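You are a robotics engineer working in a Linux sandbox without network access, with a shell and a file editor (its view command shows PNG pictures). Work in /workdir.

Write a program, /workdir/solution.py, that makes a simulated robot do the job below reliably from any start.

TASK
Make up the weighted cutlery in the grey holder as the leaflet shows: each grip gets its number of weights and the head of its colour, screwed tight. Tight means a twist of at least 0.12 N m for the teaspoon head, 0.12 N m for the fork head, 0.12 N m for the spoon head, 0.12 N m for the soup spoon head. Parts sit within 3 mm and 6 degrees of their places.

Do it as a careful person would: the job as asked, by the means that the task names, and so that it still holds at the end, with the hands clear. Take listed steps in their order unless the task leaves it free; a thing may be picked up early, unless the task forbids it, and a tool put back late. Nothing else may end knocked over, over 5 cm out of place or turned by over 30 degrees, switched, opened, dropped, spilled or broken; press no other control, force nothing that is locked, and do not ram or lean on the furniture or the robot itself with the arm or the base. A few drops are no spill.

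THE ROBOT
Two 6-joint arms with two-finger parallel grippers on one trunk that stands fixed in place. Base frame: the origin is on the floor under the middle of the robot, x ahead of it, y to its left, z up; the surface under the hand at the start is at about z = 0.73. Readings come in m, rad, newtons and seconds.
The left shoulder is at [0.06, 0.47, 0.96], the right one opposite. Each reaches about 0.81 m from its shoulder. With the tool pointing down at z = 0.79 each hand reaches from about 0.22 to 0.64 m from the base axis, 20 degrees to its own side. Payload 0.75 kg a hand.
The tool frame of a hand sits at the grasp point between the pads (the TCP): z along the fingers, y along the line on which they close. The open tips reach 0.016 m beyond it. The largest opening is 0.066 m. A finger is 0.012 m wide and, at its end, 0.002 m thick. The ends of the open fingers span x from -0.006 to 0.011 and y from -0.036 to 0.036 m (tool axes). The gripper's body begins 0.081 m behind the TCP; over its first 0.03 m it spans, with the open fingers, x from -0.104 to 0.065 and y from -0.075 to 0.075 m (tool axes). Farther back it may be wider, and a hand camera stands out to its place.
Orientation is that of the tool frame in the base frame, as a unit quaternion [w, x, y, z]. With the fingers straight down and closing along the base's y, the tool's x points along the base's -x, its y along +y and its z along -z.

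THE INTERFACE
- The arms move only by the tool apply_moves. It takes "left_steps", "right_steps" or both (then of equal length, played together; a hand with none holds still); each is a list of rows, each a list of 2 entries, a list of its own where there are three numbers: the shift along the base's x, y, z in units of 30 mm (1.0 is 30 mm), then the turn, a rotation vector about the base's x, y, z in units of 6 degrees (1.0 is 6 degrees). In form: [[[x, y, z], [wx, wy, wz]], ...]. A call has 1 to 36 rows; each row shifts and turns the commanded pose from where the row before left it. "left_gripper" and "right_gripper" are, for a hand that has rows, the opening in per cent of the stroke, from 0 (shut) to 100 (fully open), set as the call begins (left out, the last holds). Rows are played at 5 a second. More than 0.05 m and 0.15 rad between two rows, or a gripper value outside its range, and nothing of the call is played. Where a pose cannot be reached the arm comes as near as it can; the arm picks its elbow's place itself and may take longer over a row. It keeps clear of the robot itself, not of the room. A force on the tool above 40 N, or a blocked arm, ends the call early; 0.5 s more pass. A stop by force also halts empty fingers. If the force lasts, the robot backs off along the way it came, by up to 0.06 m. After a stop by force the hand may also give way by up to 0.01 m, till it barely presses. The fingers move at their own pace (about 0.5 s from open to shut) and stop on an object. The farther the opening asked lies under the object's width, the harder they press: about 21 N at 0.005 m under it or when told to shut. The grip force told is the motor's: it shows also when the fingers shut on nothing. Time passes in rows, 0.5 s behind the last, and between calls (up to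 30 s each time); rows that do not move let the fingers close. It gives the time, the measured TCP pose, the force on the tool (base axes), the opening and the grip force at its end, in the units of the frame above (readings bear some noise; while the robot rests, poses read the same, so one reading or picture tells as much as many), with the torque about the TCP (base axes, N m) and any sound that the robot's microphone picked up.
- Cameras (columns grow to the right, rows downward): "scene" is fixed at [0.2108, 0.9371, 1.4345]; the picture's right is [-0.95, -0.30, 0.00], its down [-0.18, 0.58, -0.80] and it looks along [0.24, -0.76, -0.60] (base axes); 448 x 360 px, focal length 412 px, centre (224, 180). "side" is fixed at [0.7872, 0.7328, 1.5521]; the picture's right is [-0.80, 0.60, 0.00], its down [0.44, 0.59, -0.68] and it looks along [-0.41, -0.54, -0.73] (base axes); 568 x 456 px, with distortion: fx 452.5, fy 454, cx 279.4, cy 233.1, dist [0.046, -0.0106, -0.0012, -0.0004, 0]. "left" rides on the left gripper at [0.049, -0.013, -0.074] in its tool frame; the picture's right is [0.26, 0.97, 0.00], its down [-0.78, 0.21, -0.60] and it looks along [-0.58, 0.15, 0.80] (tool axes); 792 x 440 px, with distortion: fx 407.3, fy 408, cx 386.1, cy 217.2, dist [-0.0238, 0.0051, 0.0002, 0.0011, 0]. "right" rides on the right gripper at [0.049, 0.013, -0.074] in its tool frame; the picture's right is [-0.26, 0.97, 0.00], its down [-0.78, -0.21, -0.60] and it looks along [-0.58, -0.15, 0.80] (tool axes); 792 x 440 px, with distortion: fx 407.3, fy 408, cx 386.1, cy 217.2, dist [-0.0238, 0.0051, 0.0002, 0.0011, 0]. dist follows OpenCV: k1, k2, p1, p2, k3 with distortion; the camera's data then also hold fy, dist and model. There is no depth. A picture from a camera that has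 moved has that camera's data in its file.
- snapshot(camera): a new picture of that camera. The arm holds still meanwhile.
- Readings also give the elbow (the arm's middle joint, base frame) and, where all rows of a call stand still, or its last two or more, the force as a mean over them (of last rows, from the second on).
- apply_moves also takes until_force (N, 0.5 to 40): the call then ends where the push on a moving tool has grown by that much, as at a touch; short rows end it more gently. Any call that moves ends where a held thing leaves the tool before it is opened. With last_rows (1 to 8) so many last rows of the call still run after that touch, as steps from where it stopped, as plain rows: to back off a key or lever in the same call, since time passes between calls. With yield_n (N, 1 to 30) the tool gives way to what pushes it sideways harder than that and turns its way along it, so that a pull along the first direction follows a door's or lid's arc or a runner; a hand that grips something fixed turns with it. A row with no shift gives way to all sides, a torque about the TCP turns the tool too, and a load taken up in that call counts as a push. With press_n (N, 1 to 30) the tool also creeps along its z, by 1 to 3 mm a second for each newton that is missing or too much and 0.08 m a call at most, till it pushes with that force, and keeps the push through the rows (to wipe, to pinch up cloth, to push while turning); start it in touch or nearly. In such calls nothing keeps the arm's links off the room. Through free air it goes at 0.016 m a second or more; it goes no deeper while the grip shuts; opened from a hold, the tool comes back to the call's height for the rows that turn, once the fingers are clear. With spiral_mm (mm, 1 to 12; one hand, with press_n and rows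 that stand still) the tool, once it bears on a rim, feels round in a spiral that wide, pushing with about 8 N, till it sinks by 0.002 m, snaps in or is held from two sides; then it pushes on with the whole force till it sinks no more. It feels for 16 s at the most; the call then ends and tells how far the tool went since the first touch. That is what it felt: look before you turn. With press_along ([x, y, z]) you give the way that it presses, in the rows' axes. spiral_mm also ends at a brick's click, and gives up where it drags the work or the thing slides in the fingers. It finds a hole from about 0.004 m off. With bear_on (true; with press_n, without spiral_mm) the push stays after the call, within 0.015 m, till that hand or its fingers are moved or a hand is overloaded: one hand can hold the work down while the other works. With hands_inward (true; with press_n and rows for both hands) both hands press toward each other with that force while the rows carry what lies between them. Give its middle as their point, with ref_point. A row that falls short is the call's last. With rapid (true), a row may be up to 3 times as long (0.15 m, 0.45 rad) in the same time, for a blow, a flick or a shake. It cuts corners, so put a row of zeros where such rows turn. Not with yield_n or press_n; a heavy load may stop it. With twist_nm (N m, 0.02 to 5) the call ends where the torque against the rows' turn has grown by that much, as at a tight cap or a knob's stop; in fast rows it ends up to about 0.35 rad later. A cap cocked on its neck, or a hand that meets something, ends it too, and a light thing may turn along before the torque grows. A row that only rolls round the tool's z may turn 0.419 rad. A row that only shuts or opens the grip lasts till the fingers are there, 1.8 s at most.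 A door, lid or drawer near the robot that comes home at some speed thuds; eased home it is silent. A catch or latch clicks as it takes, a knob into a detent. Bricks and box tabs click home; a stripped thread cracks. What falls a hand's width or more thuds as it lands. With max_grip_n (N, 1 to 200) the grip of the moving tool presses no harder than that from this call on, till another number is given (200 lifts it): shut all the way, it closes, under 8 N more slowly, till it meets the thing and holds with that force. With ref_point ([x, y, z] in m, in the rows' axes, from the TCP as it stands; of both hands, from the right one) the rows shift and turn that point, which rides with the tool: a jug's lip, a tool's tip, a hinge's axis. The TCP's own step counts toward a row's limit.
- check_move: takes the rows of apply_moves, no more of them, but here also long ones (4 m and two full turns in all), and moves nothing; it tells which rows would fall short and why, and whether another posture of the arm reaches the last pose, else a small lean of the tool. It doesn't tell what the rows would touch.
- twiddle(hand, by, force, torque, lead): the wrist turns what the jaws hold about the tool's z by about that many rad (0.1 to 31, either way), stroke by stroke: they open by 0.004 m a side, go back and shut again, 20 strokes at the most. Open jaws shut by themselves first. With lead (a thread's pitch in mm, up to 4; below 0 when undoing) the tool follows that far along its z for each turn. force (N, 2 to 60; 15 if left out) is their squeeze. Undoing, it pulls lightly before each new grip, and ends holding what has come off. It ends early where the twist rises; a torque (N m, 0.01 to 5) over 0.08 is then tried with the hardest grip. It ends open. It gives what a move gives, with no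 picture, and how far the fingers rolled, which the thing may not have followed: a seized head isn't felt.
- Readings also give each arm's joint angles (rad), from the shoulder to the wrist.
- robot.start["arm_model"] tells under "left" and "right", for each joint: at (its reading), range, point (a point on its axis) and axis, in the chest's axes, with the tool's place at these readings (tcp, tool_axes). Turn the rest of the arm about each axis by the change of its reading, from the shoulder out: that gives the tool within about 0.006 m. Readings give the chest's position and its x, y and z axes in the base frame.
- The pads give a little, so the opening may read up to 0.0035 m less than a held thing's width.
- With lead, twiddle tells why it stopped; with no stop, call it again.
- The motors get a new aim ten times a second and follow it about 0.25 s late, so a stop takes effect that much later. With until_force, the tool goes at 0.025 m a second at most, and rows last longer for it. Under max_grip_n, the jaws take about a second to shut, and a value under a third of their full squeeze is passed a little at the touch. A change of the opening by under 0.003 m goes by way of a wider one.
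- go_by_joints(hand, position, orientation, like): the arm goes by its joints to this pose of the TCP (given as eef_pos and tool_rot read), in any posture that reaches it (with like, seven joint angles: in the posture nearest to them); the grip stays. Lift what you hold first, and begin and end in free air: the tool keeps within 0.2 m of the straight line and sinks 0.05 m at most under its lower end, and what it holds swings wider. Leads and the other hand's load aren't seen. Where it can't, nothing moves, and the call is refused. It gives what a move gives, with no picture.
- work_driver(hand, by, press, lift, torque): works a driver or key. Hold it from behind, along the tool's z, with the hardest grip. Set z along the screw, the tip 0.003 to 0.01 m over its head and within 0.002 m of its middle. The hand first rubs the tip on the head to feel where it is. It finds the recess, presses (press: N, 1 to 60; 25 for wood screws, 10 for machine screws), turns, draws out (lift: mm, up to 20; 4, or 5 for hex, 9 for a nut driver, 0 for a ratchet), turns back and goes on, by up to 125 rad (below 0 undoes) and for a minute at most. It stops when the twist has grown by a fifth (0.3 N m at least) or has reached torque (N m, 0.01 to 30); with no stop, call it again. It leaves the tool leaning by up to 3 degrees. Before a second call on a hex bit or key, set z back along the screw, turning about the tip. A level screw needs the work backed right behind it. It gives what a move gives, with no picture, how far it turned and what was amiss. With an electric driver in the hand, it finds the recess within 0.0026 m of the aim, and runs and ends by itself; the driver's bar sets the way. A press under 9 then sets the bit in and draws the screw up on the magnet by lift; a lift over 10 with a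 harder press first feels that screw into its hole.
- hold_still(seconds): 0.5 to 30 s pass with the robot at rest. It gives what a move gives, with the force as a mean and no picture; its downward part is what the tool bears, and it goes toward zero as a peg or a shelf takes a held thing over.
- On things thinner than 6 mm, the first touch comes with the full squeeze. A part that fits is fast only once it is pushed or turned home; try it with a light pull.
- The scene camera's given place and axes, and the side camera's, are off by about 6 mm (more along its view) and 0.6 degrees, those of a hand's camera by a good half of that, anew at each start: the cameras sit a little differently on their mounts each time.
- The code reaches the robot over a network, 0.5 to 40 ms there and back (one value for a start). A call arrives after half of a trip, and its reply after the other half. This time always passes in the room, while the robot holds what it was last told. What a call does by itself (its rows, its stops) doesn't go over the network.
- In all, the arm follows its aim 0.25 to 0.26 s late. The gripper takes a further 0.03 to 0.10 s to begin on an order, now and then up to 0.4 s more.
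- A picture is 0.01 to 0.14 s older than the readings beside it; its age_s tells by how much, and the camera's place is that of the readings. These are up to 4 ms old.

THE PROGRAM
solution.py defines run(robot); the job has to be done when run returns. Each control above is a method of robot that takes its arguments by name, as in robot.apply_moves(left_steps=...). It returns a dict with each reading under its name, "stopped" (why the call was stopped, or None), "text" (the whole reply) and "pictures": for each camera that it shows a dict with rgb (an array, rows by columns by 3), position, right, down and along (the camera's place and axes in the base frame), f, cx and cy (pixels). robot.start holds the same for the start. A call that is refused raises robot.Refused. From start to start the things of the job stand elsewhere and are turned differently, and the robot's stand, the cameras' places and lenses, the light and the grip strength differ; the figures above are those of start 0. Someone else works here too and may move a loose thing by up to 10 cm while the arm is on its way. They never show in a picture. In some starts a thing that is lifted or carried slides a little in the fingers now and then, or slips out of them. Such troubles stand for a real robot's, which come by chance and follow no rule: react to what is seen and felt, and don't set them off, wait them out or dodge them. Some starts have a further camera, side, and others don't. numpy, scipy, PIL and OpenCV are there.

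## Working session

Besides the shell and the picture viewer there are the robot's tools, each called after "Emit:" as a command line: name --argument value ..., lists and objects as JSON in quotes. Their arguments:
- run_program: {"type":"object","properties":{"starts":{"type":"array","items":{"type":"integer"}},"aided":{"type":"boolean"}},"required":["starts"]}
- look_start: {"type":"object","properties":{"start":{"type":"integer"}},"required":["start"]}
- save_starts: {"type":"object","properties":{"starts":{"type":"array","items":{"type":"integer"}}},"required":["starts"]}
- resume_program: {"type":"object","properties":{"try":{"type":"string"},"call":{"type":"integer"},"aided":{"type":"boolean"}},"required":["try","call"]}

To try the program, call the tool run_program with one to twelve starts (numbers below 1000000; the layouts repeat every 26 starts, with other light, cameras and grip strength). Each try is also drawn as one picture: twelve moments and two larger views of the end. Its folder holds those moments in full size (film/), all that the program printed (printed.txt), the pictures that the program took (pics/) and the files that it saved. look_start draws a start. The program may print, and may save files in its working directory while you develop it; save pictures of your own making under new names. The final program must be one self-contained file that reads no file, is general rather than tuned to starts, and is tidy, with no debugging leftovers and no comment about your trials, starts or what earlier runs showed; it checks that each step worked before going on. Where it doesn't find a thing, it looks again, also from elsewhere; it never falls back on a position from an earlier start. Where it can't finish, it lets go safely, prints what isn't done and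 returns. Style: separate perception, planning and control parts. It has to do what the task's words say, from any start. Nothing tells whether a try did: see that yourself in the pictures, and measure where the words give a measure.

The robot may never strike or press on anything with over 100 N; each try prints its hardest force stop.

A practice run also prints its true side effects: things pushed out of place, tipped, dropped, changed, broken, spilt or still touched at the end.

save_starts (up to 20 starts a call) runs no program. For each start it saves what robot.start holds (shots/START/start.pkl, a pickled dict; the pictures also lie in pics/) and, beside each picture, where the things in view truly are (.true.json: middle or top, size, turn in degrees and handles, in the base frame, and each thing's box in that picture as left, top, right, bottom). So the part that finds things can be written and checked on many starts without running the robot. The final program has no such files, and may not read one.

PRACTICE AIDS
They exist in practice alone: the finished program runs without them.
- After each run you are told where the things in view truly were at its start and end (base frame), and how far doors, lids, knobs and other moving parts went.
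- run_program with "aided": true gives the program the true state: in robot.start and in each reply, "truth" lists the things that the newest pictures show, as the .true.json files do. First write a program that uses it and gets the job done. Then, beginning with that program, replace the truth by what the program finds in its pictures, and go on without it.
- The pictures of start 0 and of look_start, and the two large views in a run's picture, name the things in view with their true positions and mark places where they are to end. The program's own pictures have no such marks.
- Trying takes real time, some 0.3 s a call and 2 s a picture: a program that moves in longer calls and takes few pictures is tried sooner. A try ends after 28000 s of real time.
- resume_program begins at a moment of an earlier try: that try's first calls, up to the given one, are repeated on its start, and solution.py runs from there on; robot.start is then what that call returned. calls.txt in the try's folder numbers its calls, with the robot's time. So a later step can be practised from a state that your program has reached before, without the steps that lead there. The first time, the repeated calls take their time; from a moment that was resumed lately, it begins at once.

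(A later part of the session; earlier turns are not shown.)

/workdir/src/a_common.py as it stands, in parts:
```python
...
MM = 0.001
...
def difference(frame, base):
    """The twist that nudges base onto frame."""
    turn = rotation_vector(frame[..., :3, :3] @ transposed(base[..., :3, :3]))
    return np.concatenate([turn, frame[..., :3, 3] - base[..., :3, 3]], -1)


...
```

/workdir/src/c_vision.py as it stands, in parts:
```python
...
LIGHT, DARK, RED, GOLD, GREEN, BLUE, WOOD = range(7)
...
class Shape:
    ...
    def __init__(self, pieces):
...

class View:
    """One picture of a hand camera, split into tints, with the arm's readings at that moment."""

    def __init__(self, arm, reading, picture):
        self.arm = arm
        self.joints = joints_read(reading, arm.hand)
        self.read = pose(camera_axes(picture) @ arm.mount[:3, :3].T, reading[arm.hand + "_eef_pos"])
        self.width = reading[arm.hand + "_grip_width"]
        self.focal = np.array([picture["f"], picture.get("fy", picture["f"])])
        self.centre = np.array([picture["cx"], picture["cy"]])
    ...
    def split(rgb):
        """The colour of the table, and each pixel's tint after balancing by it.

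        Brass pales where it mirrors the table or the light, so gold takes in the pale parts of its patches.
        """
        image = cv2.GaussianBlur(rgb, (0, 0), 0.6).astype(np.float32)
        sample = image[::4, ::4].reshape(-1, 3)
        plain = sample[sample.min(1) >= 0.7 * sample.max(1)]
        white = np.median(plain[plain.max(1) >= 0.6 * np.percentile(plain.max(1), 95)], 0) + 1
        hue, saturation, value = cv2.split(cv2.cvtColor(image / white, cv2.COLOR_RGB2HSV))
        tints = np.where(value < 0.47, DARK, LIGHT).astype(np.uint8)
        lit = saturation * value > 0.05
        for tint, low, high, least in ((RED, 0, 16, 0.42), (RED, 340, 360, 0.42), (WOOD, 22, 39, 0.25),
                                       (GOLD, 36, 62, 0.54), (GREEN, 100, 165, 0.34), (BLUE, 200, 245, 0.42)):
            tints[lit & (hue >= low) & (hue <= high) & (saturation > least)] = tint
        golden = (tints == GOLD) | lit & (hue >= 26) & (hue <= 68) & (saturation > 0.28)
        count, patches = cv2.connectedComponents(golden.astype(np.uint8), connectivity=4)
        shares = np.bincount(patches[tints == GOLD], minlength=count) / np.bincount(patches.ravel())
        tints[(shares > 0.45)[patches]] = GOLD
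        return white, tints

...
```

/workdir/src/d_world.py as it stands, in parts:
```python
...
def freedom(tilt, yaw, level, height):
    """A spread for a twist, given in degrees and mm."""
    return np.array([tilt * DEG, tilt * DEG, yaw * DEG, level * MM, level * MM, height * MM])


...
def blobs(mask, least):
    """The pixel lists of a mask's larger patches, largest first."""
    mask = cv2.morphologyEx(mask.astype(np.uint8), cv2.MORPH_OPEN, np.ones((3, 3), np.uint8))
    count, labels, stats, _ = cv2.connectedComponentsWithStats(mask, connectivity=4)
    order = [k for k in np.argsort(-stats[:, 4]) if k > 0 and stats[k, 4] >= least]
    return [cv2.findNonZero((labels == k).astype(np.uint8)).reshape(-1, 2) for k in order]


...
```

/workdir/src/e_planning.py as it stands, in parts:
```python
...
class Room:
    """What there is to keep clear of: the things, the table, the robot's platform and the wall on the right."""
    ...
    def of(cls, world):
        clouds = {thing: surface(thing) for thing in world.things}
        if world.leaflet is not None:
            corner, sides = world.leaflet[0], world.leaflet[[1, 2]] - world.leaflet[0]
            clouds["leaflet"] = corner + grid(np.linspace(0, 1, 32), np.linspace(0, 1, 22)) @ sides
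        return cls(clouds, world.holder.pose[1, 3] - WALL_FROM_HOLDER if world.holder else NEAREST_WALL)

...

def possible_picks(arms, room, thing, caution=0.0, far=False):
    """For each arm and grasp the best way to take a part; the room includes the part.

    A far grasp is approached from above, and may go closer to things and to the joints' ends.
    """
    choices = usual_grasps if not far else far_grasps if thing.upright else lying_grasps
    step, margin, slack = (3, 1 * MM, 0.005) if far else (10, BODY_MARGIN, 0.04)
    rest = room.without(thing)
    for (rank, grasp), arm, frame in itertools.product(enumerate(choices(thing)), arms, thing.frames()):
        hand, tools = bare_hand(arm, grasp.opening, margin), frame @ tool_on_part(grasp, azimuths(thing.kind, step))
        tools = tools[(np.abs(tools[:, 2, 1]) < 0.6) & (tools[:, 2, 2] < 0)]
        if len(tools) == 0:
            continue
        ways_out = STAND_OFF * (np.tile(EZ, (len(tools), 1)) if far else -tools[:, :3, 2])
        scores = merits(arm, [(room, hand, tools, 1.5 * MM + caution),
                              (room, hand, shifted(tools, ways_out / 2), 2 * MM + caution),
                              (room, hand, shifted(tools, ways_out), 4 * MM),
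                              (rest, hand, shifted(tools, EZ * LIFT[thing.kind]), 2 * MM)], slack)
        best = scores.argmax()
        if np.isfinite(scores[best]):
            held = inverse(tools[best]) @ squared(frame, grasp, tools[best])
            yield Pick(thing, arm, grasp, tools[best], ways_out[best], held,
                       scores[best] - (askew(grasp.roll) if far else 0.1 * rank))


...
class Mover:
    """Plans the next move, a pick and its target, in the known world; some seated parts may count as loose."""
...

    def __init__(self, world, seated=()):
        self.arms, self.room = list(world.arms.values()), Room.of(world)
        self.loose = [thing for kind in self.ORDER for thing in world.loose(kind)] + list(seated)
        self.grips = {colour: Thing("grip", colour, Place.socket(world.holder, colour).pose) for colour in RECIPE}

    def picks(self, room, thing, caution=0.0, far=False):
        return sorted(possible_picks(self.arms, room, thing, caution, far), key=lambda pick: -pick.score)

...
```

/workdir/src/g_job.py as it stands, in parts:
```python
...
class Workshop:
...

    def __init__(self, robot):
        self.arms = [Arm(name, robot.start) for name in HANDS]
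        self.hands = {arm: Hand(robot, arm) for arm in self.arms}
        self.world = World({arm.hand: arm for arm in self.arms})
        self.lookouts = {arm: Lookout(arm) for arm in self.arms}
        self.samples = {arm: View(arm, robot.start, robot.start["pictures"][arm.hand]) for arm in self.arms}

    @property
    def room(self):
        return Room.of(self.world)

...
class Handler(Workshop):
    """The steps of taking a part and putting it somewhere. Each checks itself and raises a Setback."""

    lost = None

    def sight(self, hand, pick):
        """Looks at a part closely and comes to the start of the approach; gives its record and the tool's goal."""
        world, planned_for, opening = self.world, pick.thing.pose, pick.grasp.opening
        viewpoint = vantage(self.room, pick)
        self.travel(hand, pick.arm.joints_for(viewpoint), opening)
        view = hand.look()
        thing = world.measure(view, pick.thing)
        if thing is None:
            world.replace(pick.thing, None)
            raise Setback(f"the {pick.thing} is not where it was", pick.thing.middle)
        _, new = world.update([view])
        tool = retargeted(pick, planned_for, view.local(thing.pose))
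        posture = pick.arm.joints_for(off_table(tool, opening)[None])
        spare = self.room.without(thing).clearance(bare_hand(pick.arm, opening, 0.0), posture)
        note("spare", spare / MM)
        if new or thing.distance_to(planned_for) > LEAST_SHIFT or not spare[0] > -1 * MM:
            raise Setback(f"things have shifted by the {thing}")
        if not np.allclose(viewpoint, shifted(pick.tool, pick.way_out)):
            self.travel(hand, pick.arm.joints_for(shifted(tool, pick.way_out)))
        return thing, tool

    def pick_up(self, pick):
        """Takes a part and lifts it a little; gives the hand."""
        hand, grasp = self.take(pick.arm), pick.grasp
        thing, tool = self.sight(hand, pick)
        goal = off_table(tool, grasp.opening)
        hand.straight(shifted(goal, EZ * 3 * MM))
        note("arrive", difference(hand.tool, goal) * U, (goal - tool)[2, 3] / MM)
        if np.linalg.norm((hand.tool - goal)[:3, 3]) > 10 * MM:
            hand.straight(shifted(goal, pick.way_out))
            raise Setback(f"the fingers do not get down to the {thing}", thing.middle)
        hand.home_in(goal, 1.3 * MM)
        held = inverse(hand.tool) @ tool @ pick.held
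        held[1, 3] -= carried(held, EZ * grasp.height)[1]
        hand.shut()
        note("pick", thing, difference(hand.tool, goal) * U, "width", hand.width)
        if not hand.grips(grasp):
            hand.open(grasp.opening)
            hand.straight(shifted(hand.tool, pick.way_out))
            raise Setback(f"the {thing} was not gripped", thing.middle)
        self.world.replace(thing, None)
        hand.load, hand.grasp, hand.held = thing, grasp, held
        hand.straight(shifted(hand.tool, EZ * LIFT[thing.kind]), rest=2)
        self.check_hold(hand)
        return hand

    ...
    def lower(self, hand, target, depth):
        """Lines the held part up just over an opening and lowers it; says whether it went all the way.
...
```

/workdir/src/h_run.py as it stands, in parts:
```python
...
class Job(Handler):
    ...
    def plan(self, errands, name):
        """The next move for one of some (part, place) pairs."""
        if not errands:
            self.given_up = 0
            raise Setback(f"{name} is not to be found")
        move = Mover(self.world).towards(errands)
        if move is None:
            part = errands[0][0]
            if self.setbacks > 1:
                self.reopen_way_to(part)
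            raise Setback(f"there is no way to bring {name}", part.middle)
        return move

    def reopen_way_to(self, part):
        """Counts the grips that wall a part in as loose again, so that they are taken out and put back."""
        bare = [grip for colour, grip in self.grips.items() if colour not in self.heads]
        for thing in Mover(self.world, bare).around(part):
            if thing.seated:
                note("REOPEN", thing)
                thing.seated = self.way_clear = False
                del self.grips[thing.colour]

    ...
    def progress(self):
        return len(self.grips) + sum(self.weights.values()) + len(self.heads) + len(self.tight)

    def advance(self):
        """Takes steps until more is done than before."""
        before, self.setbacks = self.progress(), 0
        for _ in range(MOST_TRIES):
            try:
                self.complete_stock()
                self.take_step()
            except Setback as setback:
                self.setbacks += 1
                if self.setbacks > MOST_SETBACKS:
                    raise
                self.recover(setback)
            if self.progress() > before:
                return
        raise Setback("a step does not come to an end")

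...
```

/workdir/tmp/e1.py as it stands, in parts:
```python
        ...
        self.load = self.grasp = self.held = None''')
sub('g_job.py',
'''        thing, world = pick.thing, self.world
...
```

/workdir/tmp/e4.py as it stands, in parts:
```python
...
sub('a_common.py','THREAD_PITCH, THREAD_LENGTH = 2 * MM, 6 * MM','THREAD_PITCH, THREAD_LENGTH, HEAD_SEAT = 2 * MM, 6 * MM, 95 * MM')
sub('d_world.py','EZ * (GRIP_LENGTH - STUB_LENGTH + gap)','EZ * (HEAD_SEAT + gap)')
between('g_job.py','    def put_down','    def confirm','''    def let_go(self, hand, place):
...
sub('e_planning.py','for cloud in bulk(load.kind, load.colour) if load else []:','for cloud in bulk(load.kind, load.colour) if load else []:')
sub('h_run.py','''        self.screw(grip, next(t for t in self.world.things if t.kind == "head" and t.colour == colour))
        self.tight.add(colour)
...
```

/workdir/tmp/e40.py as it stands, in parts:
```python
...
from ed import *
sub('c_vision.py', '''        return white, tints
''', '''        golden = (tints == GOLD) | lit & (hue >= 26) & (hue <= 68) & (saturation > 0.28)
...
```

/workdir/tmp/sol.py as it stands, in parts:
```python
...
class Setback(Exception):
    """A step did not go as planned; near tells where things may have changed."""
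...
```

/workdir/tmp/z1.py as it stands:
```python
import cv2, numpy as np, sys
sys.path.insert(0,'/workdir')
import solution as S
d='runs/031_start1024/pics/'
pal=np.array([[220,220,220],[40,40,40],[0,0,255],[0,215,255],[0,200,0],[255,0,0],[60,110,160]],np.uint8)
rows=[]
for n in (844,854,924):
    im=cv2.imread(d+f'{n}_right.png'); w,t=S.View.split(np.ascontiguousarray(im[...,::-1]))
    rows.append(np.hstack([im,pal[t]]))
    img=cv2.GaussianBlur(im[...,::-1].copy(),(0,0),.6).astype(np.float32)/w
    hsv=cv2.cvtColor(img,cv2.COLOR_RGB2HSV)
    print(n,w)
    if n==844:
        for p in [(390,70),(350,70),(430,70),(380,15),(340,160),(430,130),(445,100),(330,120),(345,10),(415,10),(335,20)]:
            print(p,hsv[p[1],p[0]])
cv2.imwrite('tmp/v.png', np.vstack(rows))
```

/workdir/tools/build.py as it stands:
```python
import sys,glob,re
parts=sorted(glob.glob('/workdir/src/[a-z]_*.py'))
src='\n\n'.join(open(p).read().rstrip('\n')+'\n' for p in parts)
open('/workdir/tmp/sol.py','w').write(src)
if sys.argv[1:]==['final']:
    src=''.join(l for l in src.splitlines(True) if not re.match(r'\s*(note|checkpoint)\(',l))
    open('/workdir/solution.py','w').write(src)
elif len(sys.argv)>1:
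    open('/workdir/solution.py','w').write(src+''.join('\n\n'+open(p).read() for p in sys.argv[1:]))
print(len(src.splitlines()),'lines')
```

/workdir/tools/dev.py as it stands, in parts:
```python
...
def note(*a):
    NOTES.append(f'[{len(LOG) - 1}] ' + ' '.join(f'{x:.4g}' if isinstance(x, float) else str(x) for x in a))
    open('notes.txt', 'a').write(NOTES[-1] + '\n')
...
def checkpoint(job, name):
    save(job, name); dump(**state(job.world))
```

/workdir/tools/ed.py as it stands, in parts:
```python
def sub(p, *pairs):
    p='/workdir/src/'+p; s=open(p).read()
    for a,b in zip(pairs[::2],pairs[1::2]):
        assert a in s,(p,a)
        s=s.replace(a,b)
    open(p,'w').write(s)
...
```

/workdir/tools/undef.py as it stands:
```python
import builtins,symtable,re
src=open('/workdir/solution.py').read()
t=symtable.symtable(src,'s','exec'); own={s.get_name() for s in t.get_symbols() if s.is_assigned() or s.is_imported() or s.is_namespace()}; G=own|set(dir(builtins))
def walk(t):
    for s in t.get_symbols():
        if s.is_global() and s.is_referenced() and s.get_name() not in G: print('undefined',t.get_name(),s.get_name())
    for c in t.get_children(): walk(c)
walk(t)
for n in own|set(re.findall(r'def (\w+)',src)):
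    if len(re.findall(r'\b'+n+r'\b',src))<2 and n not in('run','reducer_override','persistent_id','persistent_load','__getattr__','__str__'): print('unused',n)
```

View /workdir/tmp/v.png

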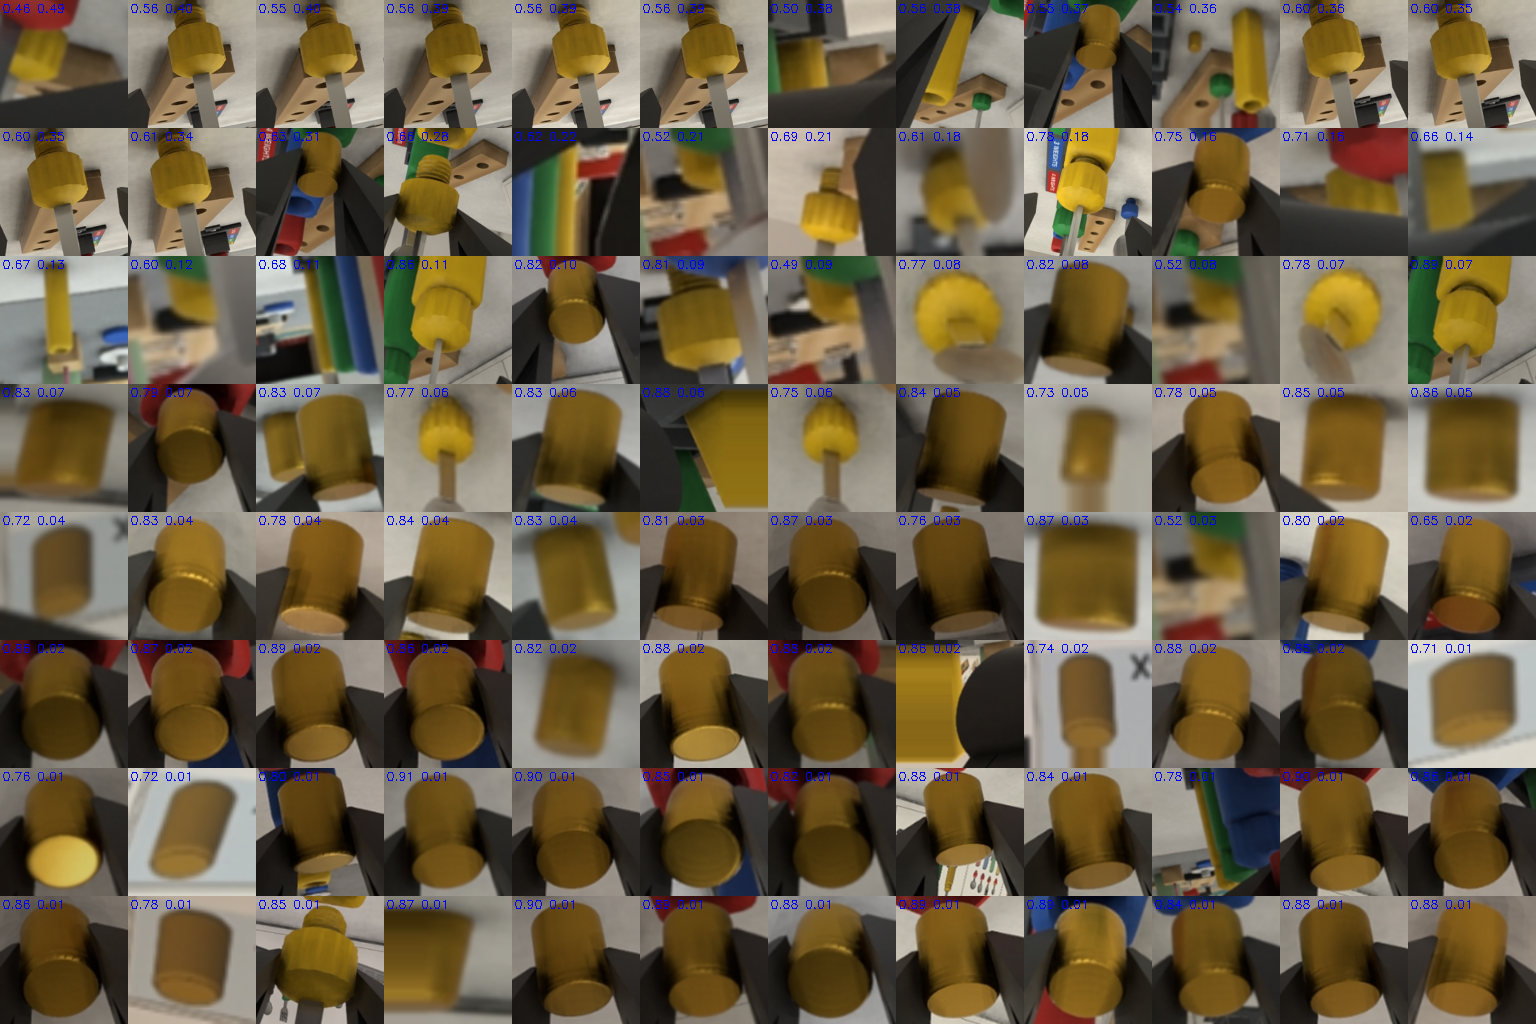

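```bash
cd /workdir; cat tools/ed.py; cat src/f_control.py; grep -n "Room(" src/*.py tools/*.py tmp/*.py | head -20
```

```text
def sub(p, *pairs):
    p='/workdir/src/'+p; s=open(p).read()
    for a,b in zip(pairs[::2],pairs[1::2]):
        assert a in s,(p,a)
        s=s.replace(a,b)
    open(p,'w').write(s)
def between(p,a,b,new):
    p='/workdir/src/'+p; s=open(p).read(); i=s.index(a); j=s.index(b,i) if b else len(s); open(p,'w').write(s[:i]+new+s[j:])
# ======================================================================================
# Control
# ======================================================================================

class Setback(Exception):
    """A step did not go as planned; near tells where things may have changed."""

    def __init__(self, reason, near=None):
        super().__init__(reason)
        self.near = near


class Hand:
    """Moves one arm along paths of joint readings, and keeps track of what it holds.

    Each joint sags under its load and trails its command by a band of friction, so the command leads
    by both. The elbow sticks and jumps, so the last millimetres are left to the wrist and shoulder.
    """

    ROW_SHIFT, ROW_TURN, ROW_LIMITS = 0.03, 6 * DEG, (0.145, 0.048)
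    BAND = np.array([3.0, 2.1, 3.1, 3.0, 2.5, 3.0]) * 1e-3
    BAND_PER_LOAD = np.array([0, 1.8, 1.3, 0, 0, 0]) * 1e-3
    SAG_PER_LOAD = np.array([0, 2.9, 2.7, 0, 0, 0]) * 1e-3

    def __init__(self, robot, arm):
        self.robot, self.arm, self.name = robot, arm, arm.hand
        self.reading = robot.start
        self.aim, self.way = self.joints, np.zeros(6)
        self.command = self.command_for(self.aim, self.way)
        self.load = self.grasp = self.held = None
        self.views = deque()

    @property
    def joints(self):
        """The joint angles that give the pose as it is read, which is finer than their own reading."""
        fine = self.arm.backward(pose_read(self.reading, self.name))
        coarse = joints_read(self.reading, self.name)
        return fine if np.abs(fine - coarse).max() < 0.05 else coarse

    @property
    def tool(self):
        return self.arm.true_pose(self.joints)

    @property
    def width(self):
        return self.reading[self.name + "_grip_width"]

    @property
    def laden(self):
        """Whether the part that was taken is still between the fingers."""
        return self.load is not None and self.width > self.grasp.widths[0] / 2

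    def grips(self, grasp):
        return grasp.widths[0] < self.width < grasp.widths[1]

    def command_for(self, joints, way):
        """The pose to command for a posture that each joint reaches going its way: -1, 0 or 1."""
        loads = np.zeros_like(joints)
        loads[..., [1, 2, 4]] = self.arm.loads(joints)
        return self.arm.forward(joints + way * (self.BAND + self.BAND_PER_LOAD * np.abs(loads))
                                - self.SAG_PER_LOAD * loads)

    def send(self, poses, opening=None, **options):
        """Plays commanded poses as rows; says whether they all ran."""
        if opening is not None:
            options[self.name + "_gripper"] = float(np.clip(100 * opening / OPEN, 0, 100))
        twists = difference(poses, np.r_[self.command[None], poses[:-1]])
        pieces = (np.linalg.norm(twists.reshape(-1, 2, 3), axis=2) // self.ROW_LIMITS).max(1).astype(int) + 1
        rows = [[(twist[3:] / self.ROW_SHIFT).tolist(), (twist[:3] / self.ROW_TURN).tolist()]
                for twist in np.repeat(twists / pieces[:, None], pieces, 0)]
        self.command = poses[-1]
        for first in range(0, len(rows), 36):
            self.reading = self.robot.apply_moves(**{self.name + "_steps": rows[first:first + 36]}, **options)
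            if self.reading["stopped"] or "out of reach" in self.reading["text"]:
                note("STOP", self.reading["stopped"] or "out of reach")
                self.take_over()
                return False
        return True

    def take_over(self):
        """After a stop the robot's commanded pose is unknown: sets it anew, to hold the arm where it is."""
        self.aim, self.way = self.joints, np.zeros(6)
        self.command = self.command_for(self.aim, self.way)
        try:
            self.reading = self.robot.go_by_joints(
                hand=self.name, position=self.command[:3, 3].tolist(), like=self.reading[self.name + "_joint angles"],
                orientation=np.roll(Rotation.from_matrix(self.command[:3, :3]).as_quat(), 1).tolist())
        except self.robot.Refused:
            note("REFUSED")
            self.command = pose_read(self.reading, self.name)

    def play(self, aims, rest, **options):
        """Aims at postures row by row, then rests for some rows; says whether they all ran."""
        ways = []
        for aim in aims:
            self.way = np.where(np.abs(aim - self.aim) > 0.0005, np.sign(aim - self.aim), self.way)
            self.aim = aim
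            ways.append(self.way)
        poses = self.command_for(aims, np.array(ways))
        return self.send(np.r_[poses, poses[[-1] * rest]], **options)

    def follow(self, path, pace=1.0, rest=0, **options):
        """Goes along a path that begins where the arm is; at pace 1 a row is 40 mm or 7.5 degrees."""
        self.aim = self.joints
        path = np.r_[self.aim[None], path[1:]]
        tools = self.arm.forward(path)
        steps = np.linalg.norm(difference(tools[1:], tools[:-1]).reshape(-1, 2, 3), axis=2)
        run = np.r_[0, np.cumsum((steps / [7.5 * DEG, 0.04]).max(1))] / pace + 1e-9
        count = int(np.ceil(run[-1])) + 2 * (run[-1] > 1.5)
        speeds = np.minimum(np.minimum(np.arange(count), np.arange(count)[::-1]) + 1, 3)
        at = run[-1] * np.cumsum(speeds) / speeds.sum()
        return self.play(np.transpose([np.interp(at, run, angles) for angles in path.T]), rest, **options)

    def trace(self, tools, pace, rest=3, **options):
        """Goes through true poses of the tool; says whether it got to the end."""
        path = self.arm.joints_for(tools)
        if not np.isfinite(path[1:]).all():
            raise Setback("a pose is out of reach")
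        return self.follow(path, pace, rest, **options)

    def straight(self, tool, pace=0.5, rest=3):
        if not self.trace(line(self.tool, tool, 0.005), pace, rest):
            raise Setback("the hand was stopped", self.tool[:3, 3])

    def adjust(self, change, rows=1):
        """Moves some joints on by a little and leaves the others' commands as they are."""
        if not self.play(self.aim + np.outer(np.linspace(0, 1, rows + 1)[1:], change), 3):
            raise Setback("the hand was stopped", self.tool[:3, 3])

    def levers(self, tip):
        """Where a point of the tool is, and how it moves with each joint."""
        points, axes, _ = self.arm.chain(self.joints)
        place = carried(self.tool, tip)
        return place, np.cross(axes, place - points).T

    def line_up(self, tip, target, tolerance, tries=5):
        """Bends the wrist until the shoulder alone would lower a point of the tool onto a target."""
        for _ in range(tries):
            place, levers = self.levers(tip)
            error = target - place
            miss = np.linalg.norm(error - levers[:, 1] * error[2] / levers[2, 1])
            used = [1, 3 if np.sin(self.joints[4]) > 0.4 else 0, 4]
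            change = np.zeros(6)
            change[used] = np.linalg.lstsq(levers[:, used], error, rcond=0.03)[0]
            change[1] = 0.0
            change = np.where(np.abs(change) < 0.0015, 0.0, np.clip(0.85 * change, -0.04, 0.04))
            if miss < tolerance or not change.any():
                return
            self.adjust(change)

    def dip(self, tip, level, press=0.0, overshoot=np.inf, tries=3):
        """Lowers a point of the tool to a level by the shoulder alone; gives by how much it stays above."""
        for attempt in range(tries + 1):
            place, levers = self.levers(tip)
            short = place[2] - level
            if -overshoot < short < 1.2 * MM or attempt == tries or attempt and short > 6 * MM:
                return short
            self.adjust(np.eye(6)[1] * (short + press) / -levers[2, 1], 2)

    def home_in(self, tool, tolerance):
        """Brings the pads from nearby onto a pose."""
        pads = np.array([PAD_X, 0, 8 * MM])
        target = carried(tool, pads)
        for allowed in (tolerance, 2 * tolerance):
            self.line_up(pads, target, allowed, 2)
            self.dip(pads, target[2], overshoot=2 * MM, tries=2)

    def shut(self):
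        self.send(np.array([self.command] * 4), 0.0)

    def open(self, opening):
        self.send(np.array([self.command] * 3), opening)

    def look(self):
        picture = self.robot.snapshot(camera=self.name)
        self.reading = {**self.reading, **picture}
        self.views.append(View(self.arm, self.reading, picture["pictures"][self.name]))
        if len(self.views) > 10:
            self.views.popleft().drop_picture()
        return self.views[-1]
src/e_planning.py:62:        return Room({key: cloud for key, cloud in self.clouds.items() if key not in things}, self.wall)
src/e_planning.py:65:        return Room({**self.clouds, **{thing: surface(thing) for thing in things}}, self.wall)
tmp/final_v1.py:1271:        return Room({key: cloud for key, cloud in self.clouds.items() if key not in things}, self.wall)
tmp/final_v1.py:1274:        return Room({**self.clouds, **{thing: surface(thing) for thing in things}}, self.wall)
tmp/sol.py:1273:        return Room({key: cloud for key, cloud in self.clouds.items() if key not in things}, self.wall)
tmp/sol.py:1276:        return Room({**self.clouds, **{thing: surface(thing) for thing in things}}, self.wall)
tmp/t20.py:6:    only=lambda *k:Room({a:b for a,b in R.clouds.items() if a is d or any(x(a) for x in k)})
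tmp/w7.py:3:for room in (Room({},NEAREST_WALL),Room.of(w)):
tmp/w8.py:2:room=Room({},NEAREST_WALL)
tmp/x6.py:3:red=w.loose('head','red')[0]; print(red.pose[:3,3]); a=w.arms['right']; room=Room({red:surface(red)},-1)
```

```bash
cd /workdir; cat > tmp/e48.py <<'E'
from ed import *
sub('c_vision.py',
'''        Brass pales where it mirrors the table or the light, so gold takes in the pale parts of its patches.
''','''        Brass pales where it mirrors the table or the light, so gold takes in the pale parts of its patches,
        unless they run on into wood.
''',
'''        count, patches = cv2.connectedComponents(golden.astype(np.uint8), connectivity=4)
        shares = np.bincount(patches[tints == GOLD], minlength=count) / np.bincount(patches.ravel())
        tints[(shares > 0.45)[patches]] = GOLD
''','''        wooden = despeckled(golden & (hue < 37) & (saturation < 0.54))
        _, patches = cv2.connectedComponents(golden.astype(np.uint8), connectivity=4)
        gold, wood = (np.bincount(patches.ravel(), mask.ravel()) / np.bincount(patches.ravel())
                      for mask in (tints == GOLD, wooden))
        tints[((gold > 0.45) & (wood < 0.09))[patches]] = GOLD
''',
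'''class View:
''','''def despeckled(mask):
    return cv2.morphologyEx(mask.astype(np.uint8), cv2.MORPH_OPEN, np.ones((3, 3), np.uint8))


class View:
''')
sub('d_world.py',
'''    mask = cv2.morphologyEx(mask.astype(np.uint8), cv2.MORPH_OPEN, np.ones((3, 3), np.uint8))
    count, labels, stats, _ = cv2.connectedComponentsWithStats(mask, connectivity=4)
''','''    count, labels, stats, _ = cv2.connectedComponentsWithStats(despeckled(mask), connectivity=4)
''')
sub('e_planning.py',
'''def possible_picks(arms, room, thing, caution=0.0, far=False):
    """For each arm and grasp the best way to take a part; the room includes the part.

    A far grasp is approached from above, and may go closer to things and to the joints' ends.
''','''def sameness(tools, tool):
    """1 for tool poses that equal a given one, fading to 0 for those that are elsewhere or turned away."""
    return np.exp(-np.sum((difference(tools, tool) / freedom(60, 45, 25, 25)) ** 2, -1))


def possible_picks(arms, room, thing, caution=0.0, far=False, missed=()):
    """For each arm and grasp the best way to take a part; the room includes the part.

    A far grasp is approached from above, and may go closer to things and to the joints' ends.
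    Ways that are like the tool poses in missed rank lower.
''',
'''2 * MM)], slack)
        best =''','''2 * MM)], slack)
        scores -= sum(sameness(tools, tool) for tool in missed)
        best =''',
'''    def __init__(self, world, seated=()):
        self.arms, self.room = list(world.arms.values()), Room.of(world)
''','''    def __init__(self, world, missed=(), seated=()):
        self.arms, self.room, self.missed = list(world.arms.values()), Room.of(world), missed
''',
'possible_picks(self.arms, room, thing, caution, far), key','possible_picks(self.arms, room, thing, caution, far, self.missed), key')
sub('g_job.py',
'''    lost = None

''','''    def __init__(self, robot):
        super().__init__(robot)
        self.lost, self.missed = None, []

    def miss(self, pick, reason):
        """A setback after which the part had better be approached another way."""
        self.missed.append(pick.tool)
        return Setback(reason, pick.thing.middle)

''',
'''raise Setback(f"the {pick.thing} is not where it was", pick.thing.middle)''','''raise self.miss(pick, f"the {pick.thing} is not where it was")''',
'''raise Setback(f"the fingers do not get down to the {thing}", thing.middle)''','''raise self.miss(pick, f"the fingers do not get down to the {thing}")''',
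'''raise Setback(f"the {thing} was not gripped", thing.middle)''','''raise self.miss(pick, f"the {thing} was not gripped")''')
sub('h_run.py',
'Mover(self.world, bare)','Mover(self.world, seated=bare)',
'Mover(self.world)','Mover(self.world, self.missed)',
'before, self.setbacks = self.progress(), 0','before, self.setbacks, self.missed = self.progress(), 0, []')
E
./py tmp/e48.py
cat > tmp/oldsplit.py <<'E'
def _old_split(rgb, _new=View.split):
    global despeckled
    keep, despeckled = despeckled, lambda m: np.zeros(m.shape, np.uint8)
    try: return _new(rgb)
    finally: despeckled = keep
View.split = staticmethod(_old_split)
E
python3 tools/build.py tools/dev.py tmp/oldsplit.py tmp/full.py; python3 tools/undef.py; python3 -c "import solution"
```

```text
2546 lines
unused copy
unused os
```

Emit:
run_program --starts '[1024]' --aided true

```text
start 1024: the program ran to its end; ended at 1703 s after 888 calls; force stops 0; side effects: none; picture: runs/032_start1024/film.png
truly, at the start (base frame, m): cutlery grip middle [0.452, 0.405, 0.784], turned 92.0 degrees; grip weight middle [0.666, -0.115, 0.74], turned 124.0 degrees; cutlery grip middle [0.332, 0.414, 0.784], turned -171.0 degrees; grip weight middle [0.624, 0.383, 0.74], turned 161.0 degrees; grip weight middle [0.381, 0.041, 0.74], turned 82.0 degrees; cutlery grip middle [0.57, 0.077, 0.784], turned 69.0 degrees; grip weight middle [0.329, 0.101, 0.74], turned -102.0 degrees; grip weight middle [0.336, -0.039, 0.74], turned -96.0 degrees; grip weight middle [0.376, 0.13, 0.74], turned -43.0 degrees; cutlery grip middle [0.571, 0.475, 0.784], turned 175.0 degrees; grip weight middle [0.612, 0.122, 0.74], turned -133.0 degrees; grip weight middle [0.651, 0.341, 0.74], turned -27.0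 degrees; grip weight middle [0.447, -0.104, 0.74], turned 158.0 degrees; grip weight middle [0.627, 0.187, 0.74], turned -104.0 degrees; teaspoon head middle [0.53, -0.289, 0.781], turned -172.0 degrees; fork head middle [0.587, -0.043, 0.799], turned -108.0 degrees
truly, at the end (base frame, m): cutlery grip middle [0.52, 0.224, 0.792], turned 89.0 degrees; grip weight middle [0.521, 0.026, 0.794], turned 153.0 degrees; cutlery grip middle [0.52, 0.158, 0.792], turned 179.0 degrees; grip weight middle [0.52, 0.223, 0.754], turned 160.0 degrees; grip weight middle [0.52, 0.091, 0.794], turned 55.0 degrees; cutlery grip middle [0.52, 0.092, 0.792], turned 89.0 degrees; grip weight middle [0.52, 0.092, 0.774], turned -114.0 degrees; grip weight middle [0.521, 0.026, 0.754], turned -85.0 degrees; grip weight middle [0.52, 0.092, 0.754], turned -36.0 degrees; cutlery grip middle [0.52, 0.026, 0.792], turned 88.0 degrees; grip weight middle [0.521, 0.026, 0.814], turned 165.0 degrees; grip weight middle [0.519, 0.157, 0.754], turned 54.0 degrees; grip weight middle [0.521, 0.026, 0.774], turned 81.0 degrees; grip weight middle [0.52, 0.158, 0.774], turned 73.0 degrees; teaspoon head middle [0.52, 0.224, 0.883], turned 36.0 degrees; fork head middle [0.52, 0.158, 0.894], turned 17.0 degrees
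Setback: things have shifted by the green head
Setback: the yellow head is not where it was
Setback: things have shifted by the yellow head
Setback: things have shifted by the yellow head
Done.
real 1906 cpu 57 mem 215 setbacks 4
```

```bash
cd /workdir; grep -n -A40 "PLAN yellow head" runs/032_start1024/notes.txt | cut -c1-170 | head -50; python3 tools/build.py final; python3 tools/undef.py; awk 'length>120' solution.py; python3 tmp/z1.py >/dev/null
```

```text
378:[771] PLAN yellow head [ 0.53 -0.29] right lean 50 [0.35 0.  ]
379-[775] SETBACK the yellow head is not where it was [ 0.53 -0.29  0.75]
380:[782] PLAN yellow head [ 0.53 -0.29] right lean 46 [0.35 0.  ]
381-[785] spare [4.71]
382-[785] SETBACK things have shifted by the yellow head None
383:[785] PLAN yellow head [ 0.53 -0.29] right lean 46 [0.35 0.  ]
384-[787] spare [4.67]
385-[788] arrive [ 0.24  0.65 -0.32 -0.91  0.83 -0.25] 0
386-[790] pick yellow head [-0.02  0.07  0.15  0.85 -0.31 -0.88] width 0.0265
387-[792] held None
388-[797] held [ 0.11  1.45 -0.24  1.38  0.19 -1.91]
389-[798] arrive [-0.15 -0.35 -0.   -0.47  0.82  2.37]
390-[799] in 1.142 0 [-0.47 -0.19  1.14] [ 0.01  0.02 -0.14] [-2.8, -0.8, 4.3]
391-[800] open []
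392-[802] confirm yellow head True [-1.25 -0.48 -0.    0.4  -0.41  1.32]
393:[802] PLAN yellow head [ 0.35 -0.  ] left lean 51 direct
394-[807] spare [18.67]
395-[807] SETBACK things have shifted by the yellow head None
396:[807] PLAN yellow head [0.35 0.  ] left lean 49 direct
397-[809] spare [18.48]
398-[810] arrive [ 0.04 -0.   -0.1   0.49  0.52  1.32] 0
399-[813] pick yellow head [ 0.26  0.12 -0.09 -0.31 -0.18 -0.48] width 0.0263
400-[815] held [-0.23 -0.98  0.35 -0.12  0.02  0.7 ]
401-[819] held None
402-[819] anchor [ 0.08  0.1  -0.09 -0.1  -0.1   0.03] [ 0.01  0.   -0.01  0.19  0.11 -0.08]
403-[820] arrive [ 0.29  0.01 -0.34 -0.23 -0.   13.18]
404-[825] in 0.03776 7 [ 0.18  1.43 -6.96] [0.37 0.35 0.22] [-2.4, 1.0, 2.1]
405-[827] open []
406-[829] confirm yellow head True [-0.27  0.    0.    1.08  0.9   0.15]
407-[829] CHECKPOINT p21
408-[829] strokes left 34 -40 -150
409-[833] gap 6.1 False
410-[837]   shut 0.0262 [ 0.17  0.33 -0.05 -1.11 -0.13 -1.79]
411-[838]   stroke 110 of 110 sunk 0 [ 0.31 -0.37 -0.05  0.75  0.13 -1.93] [-10.1, 3.0, -2.1] [0.0, -0.26, 0.08] []
412-[842]   shut 0.0264 [ 0.2   0.21 -0.24 -1.21 -0.63 -0.78]
413-[843]   stroke 109 of 110 sunk 0.611 [ 0.38 -0.23 -0.24  0.45 -0.58 -1.22] [-11.6, 3.5, -1.1] [-0.14, -0.07, 0.13] []
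414-[847]   shut 0.0266 [ 0.46  0.26  0.19 -0.71  0.06 -1.27]
415-[848]   stroke 110 of 110 sunk 1.219 [-0.05 -0.57  0.19  0.36  0.23 -1.61] [-11.6, 3.3, 0.2] [-0.16, -0.08, 0.11] []
416-[851]   shut 0.0268 [ 0.33  0.04 -0.07 -0.31 -0.13  0.94]
417-[852]   stroke 110 of 110 sunk 1.83 [-0.17 -0.38 -0.07  0.55 -0.67  0.2 ] [-4.6, 1.7, 3.4] [-0.07, 0.0, 0.1] []
418-[855]   shut 0.0266 [ 0.48  0.07 -0.53  0.09  0.37  1.35]
419-[856]   stroke 109 of 110 sunk 2.441 [-0.17 -0.38 -0.52  1.05 -1.08  0.72] [-9.9, 3.2, 3.3] [-0.11, -0.01, 0.05] []
420-[859]   shut 0.0266 [ 0.28  0.03 -0.34 -0.11 -0.22  0.96]
421-[860]   stroke 110 of 110 sunk 3.049 [-0.17 -0.38 -0.34  0.36 -0.68  0.52] [-11.6, 4.5, 3.4] [-0.09, 0.0, 0.1] []
422-[863]   shut 0.0265 [ 0.12 -0.18 -0.49 -0.41 -0.51 -0.13]
423-[864]   stroke 109 of 110 sunk 3.659 [-0.06 -0.23 -0.49  0.56 -0.88 -0.47] [-11.4, 4.1, 2.4] [-0.09, 0.04, 0.1] []
424-[867]   shut 0.0264 [ 0.09 -0.29 -0.48  0.19 -0.11 -0.53]
425-[868]   stroke 110 of 110 sunk 4.267 [-0.02 -0.23 -0.48  0.65 -0.98 -1.26] [-11.3, 2.9, 1.5] [-0.06, -0.03, 0.09] []
426-[871]   shut 0.0265 [ 0.42 -0.02 -0.41  0.79 -0.82 -0.22]
427-[872]   stroke 110 of 110 sunk 4.877 [ 0.06  0.17 -0.41  0.54 -1.98 -0.65] [-12.4, 5.1, 1.9] [-0.05, 0.09, 0.12] []
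2520 lines
```

View /workdir/tmp/v.png

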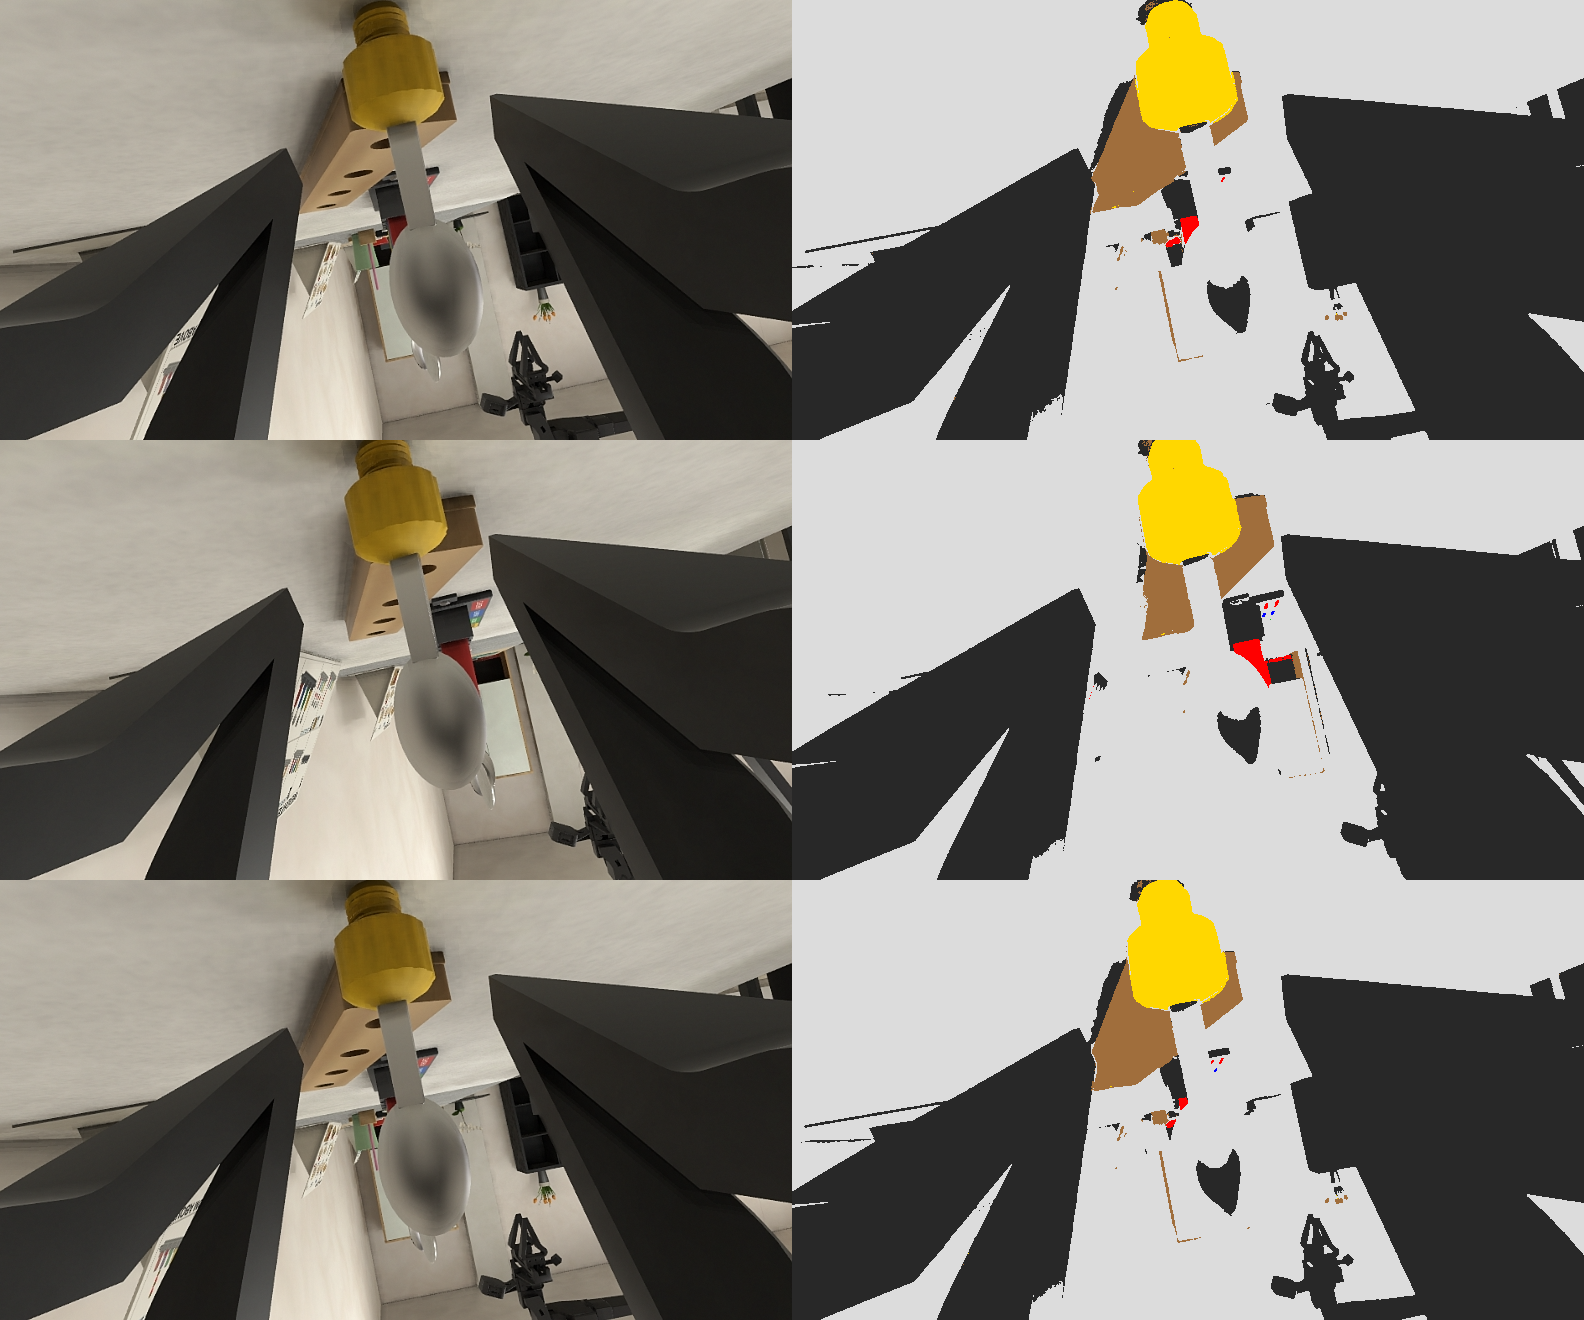

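```bash
cd /workdir; cp solution.py tmp/final_v2.py; grep -c "note(\|checkpoint(" solution.py; df -h . | tail -1
```

```text
0
/dev/vda        252G  3.3G   78G   4% /
```

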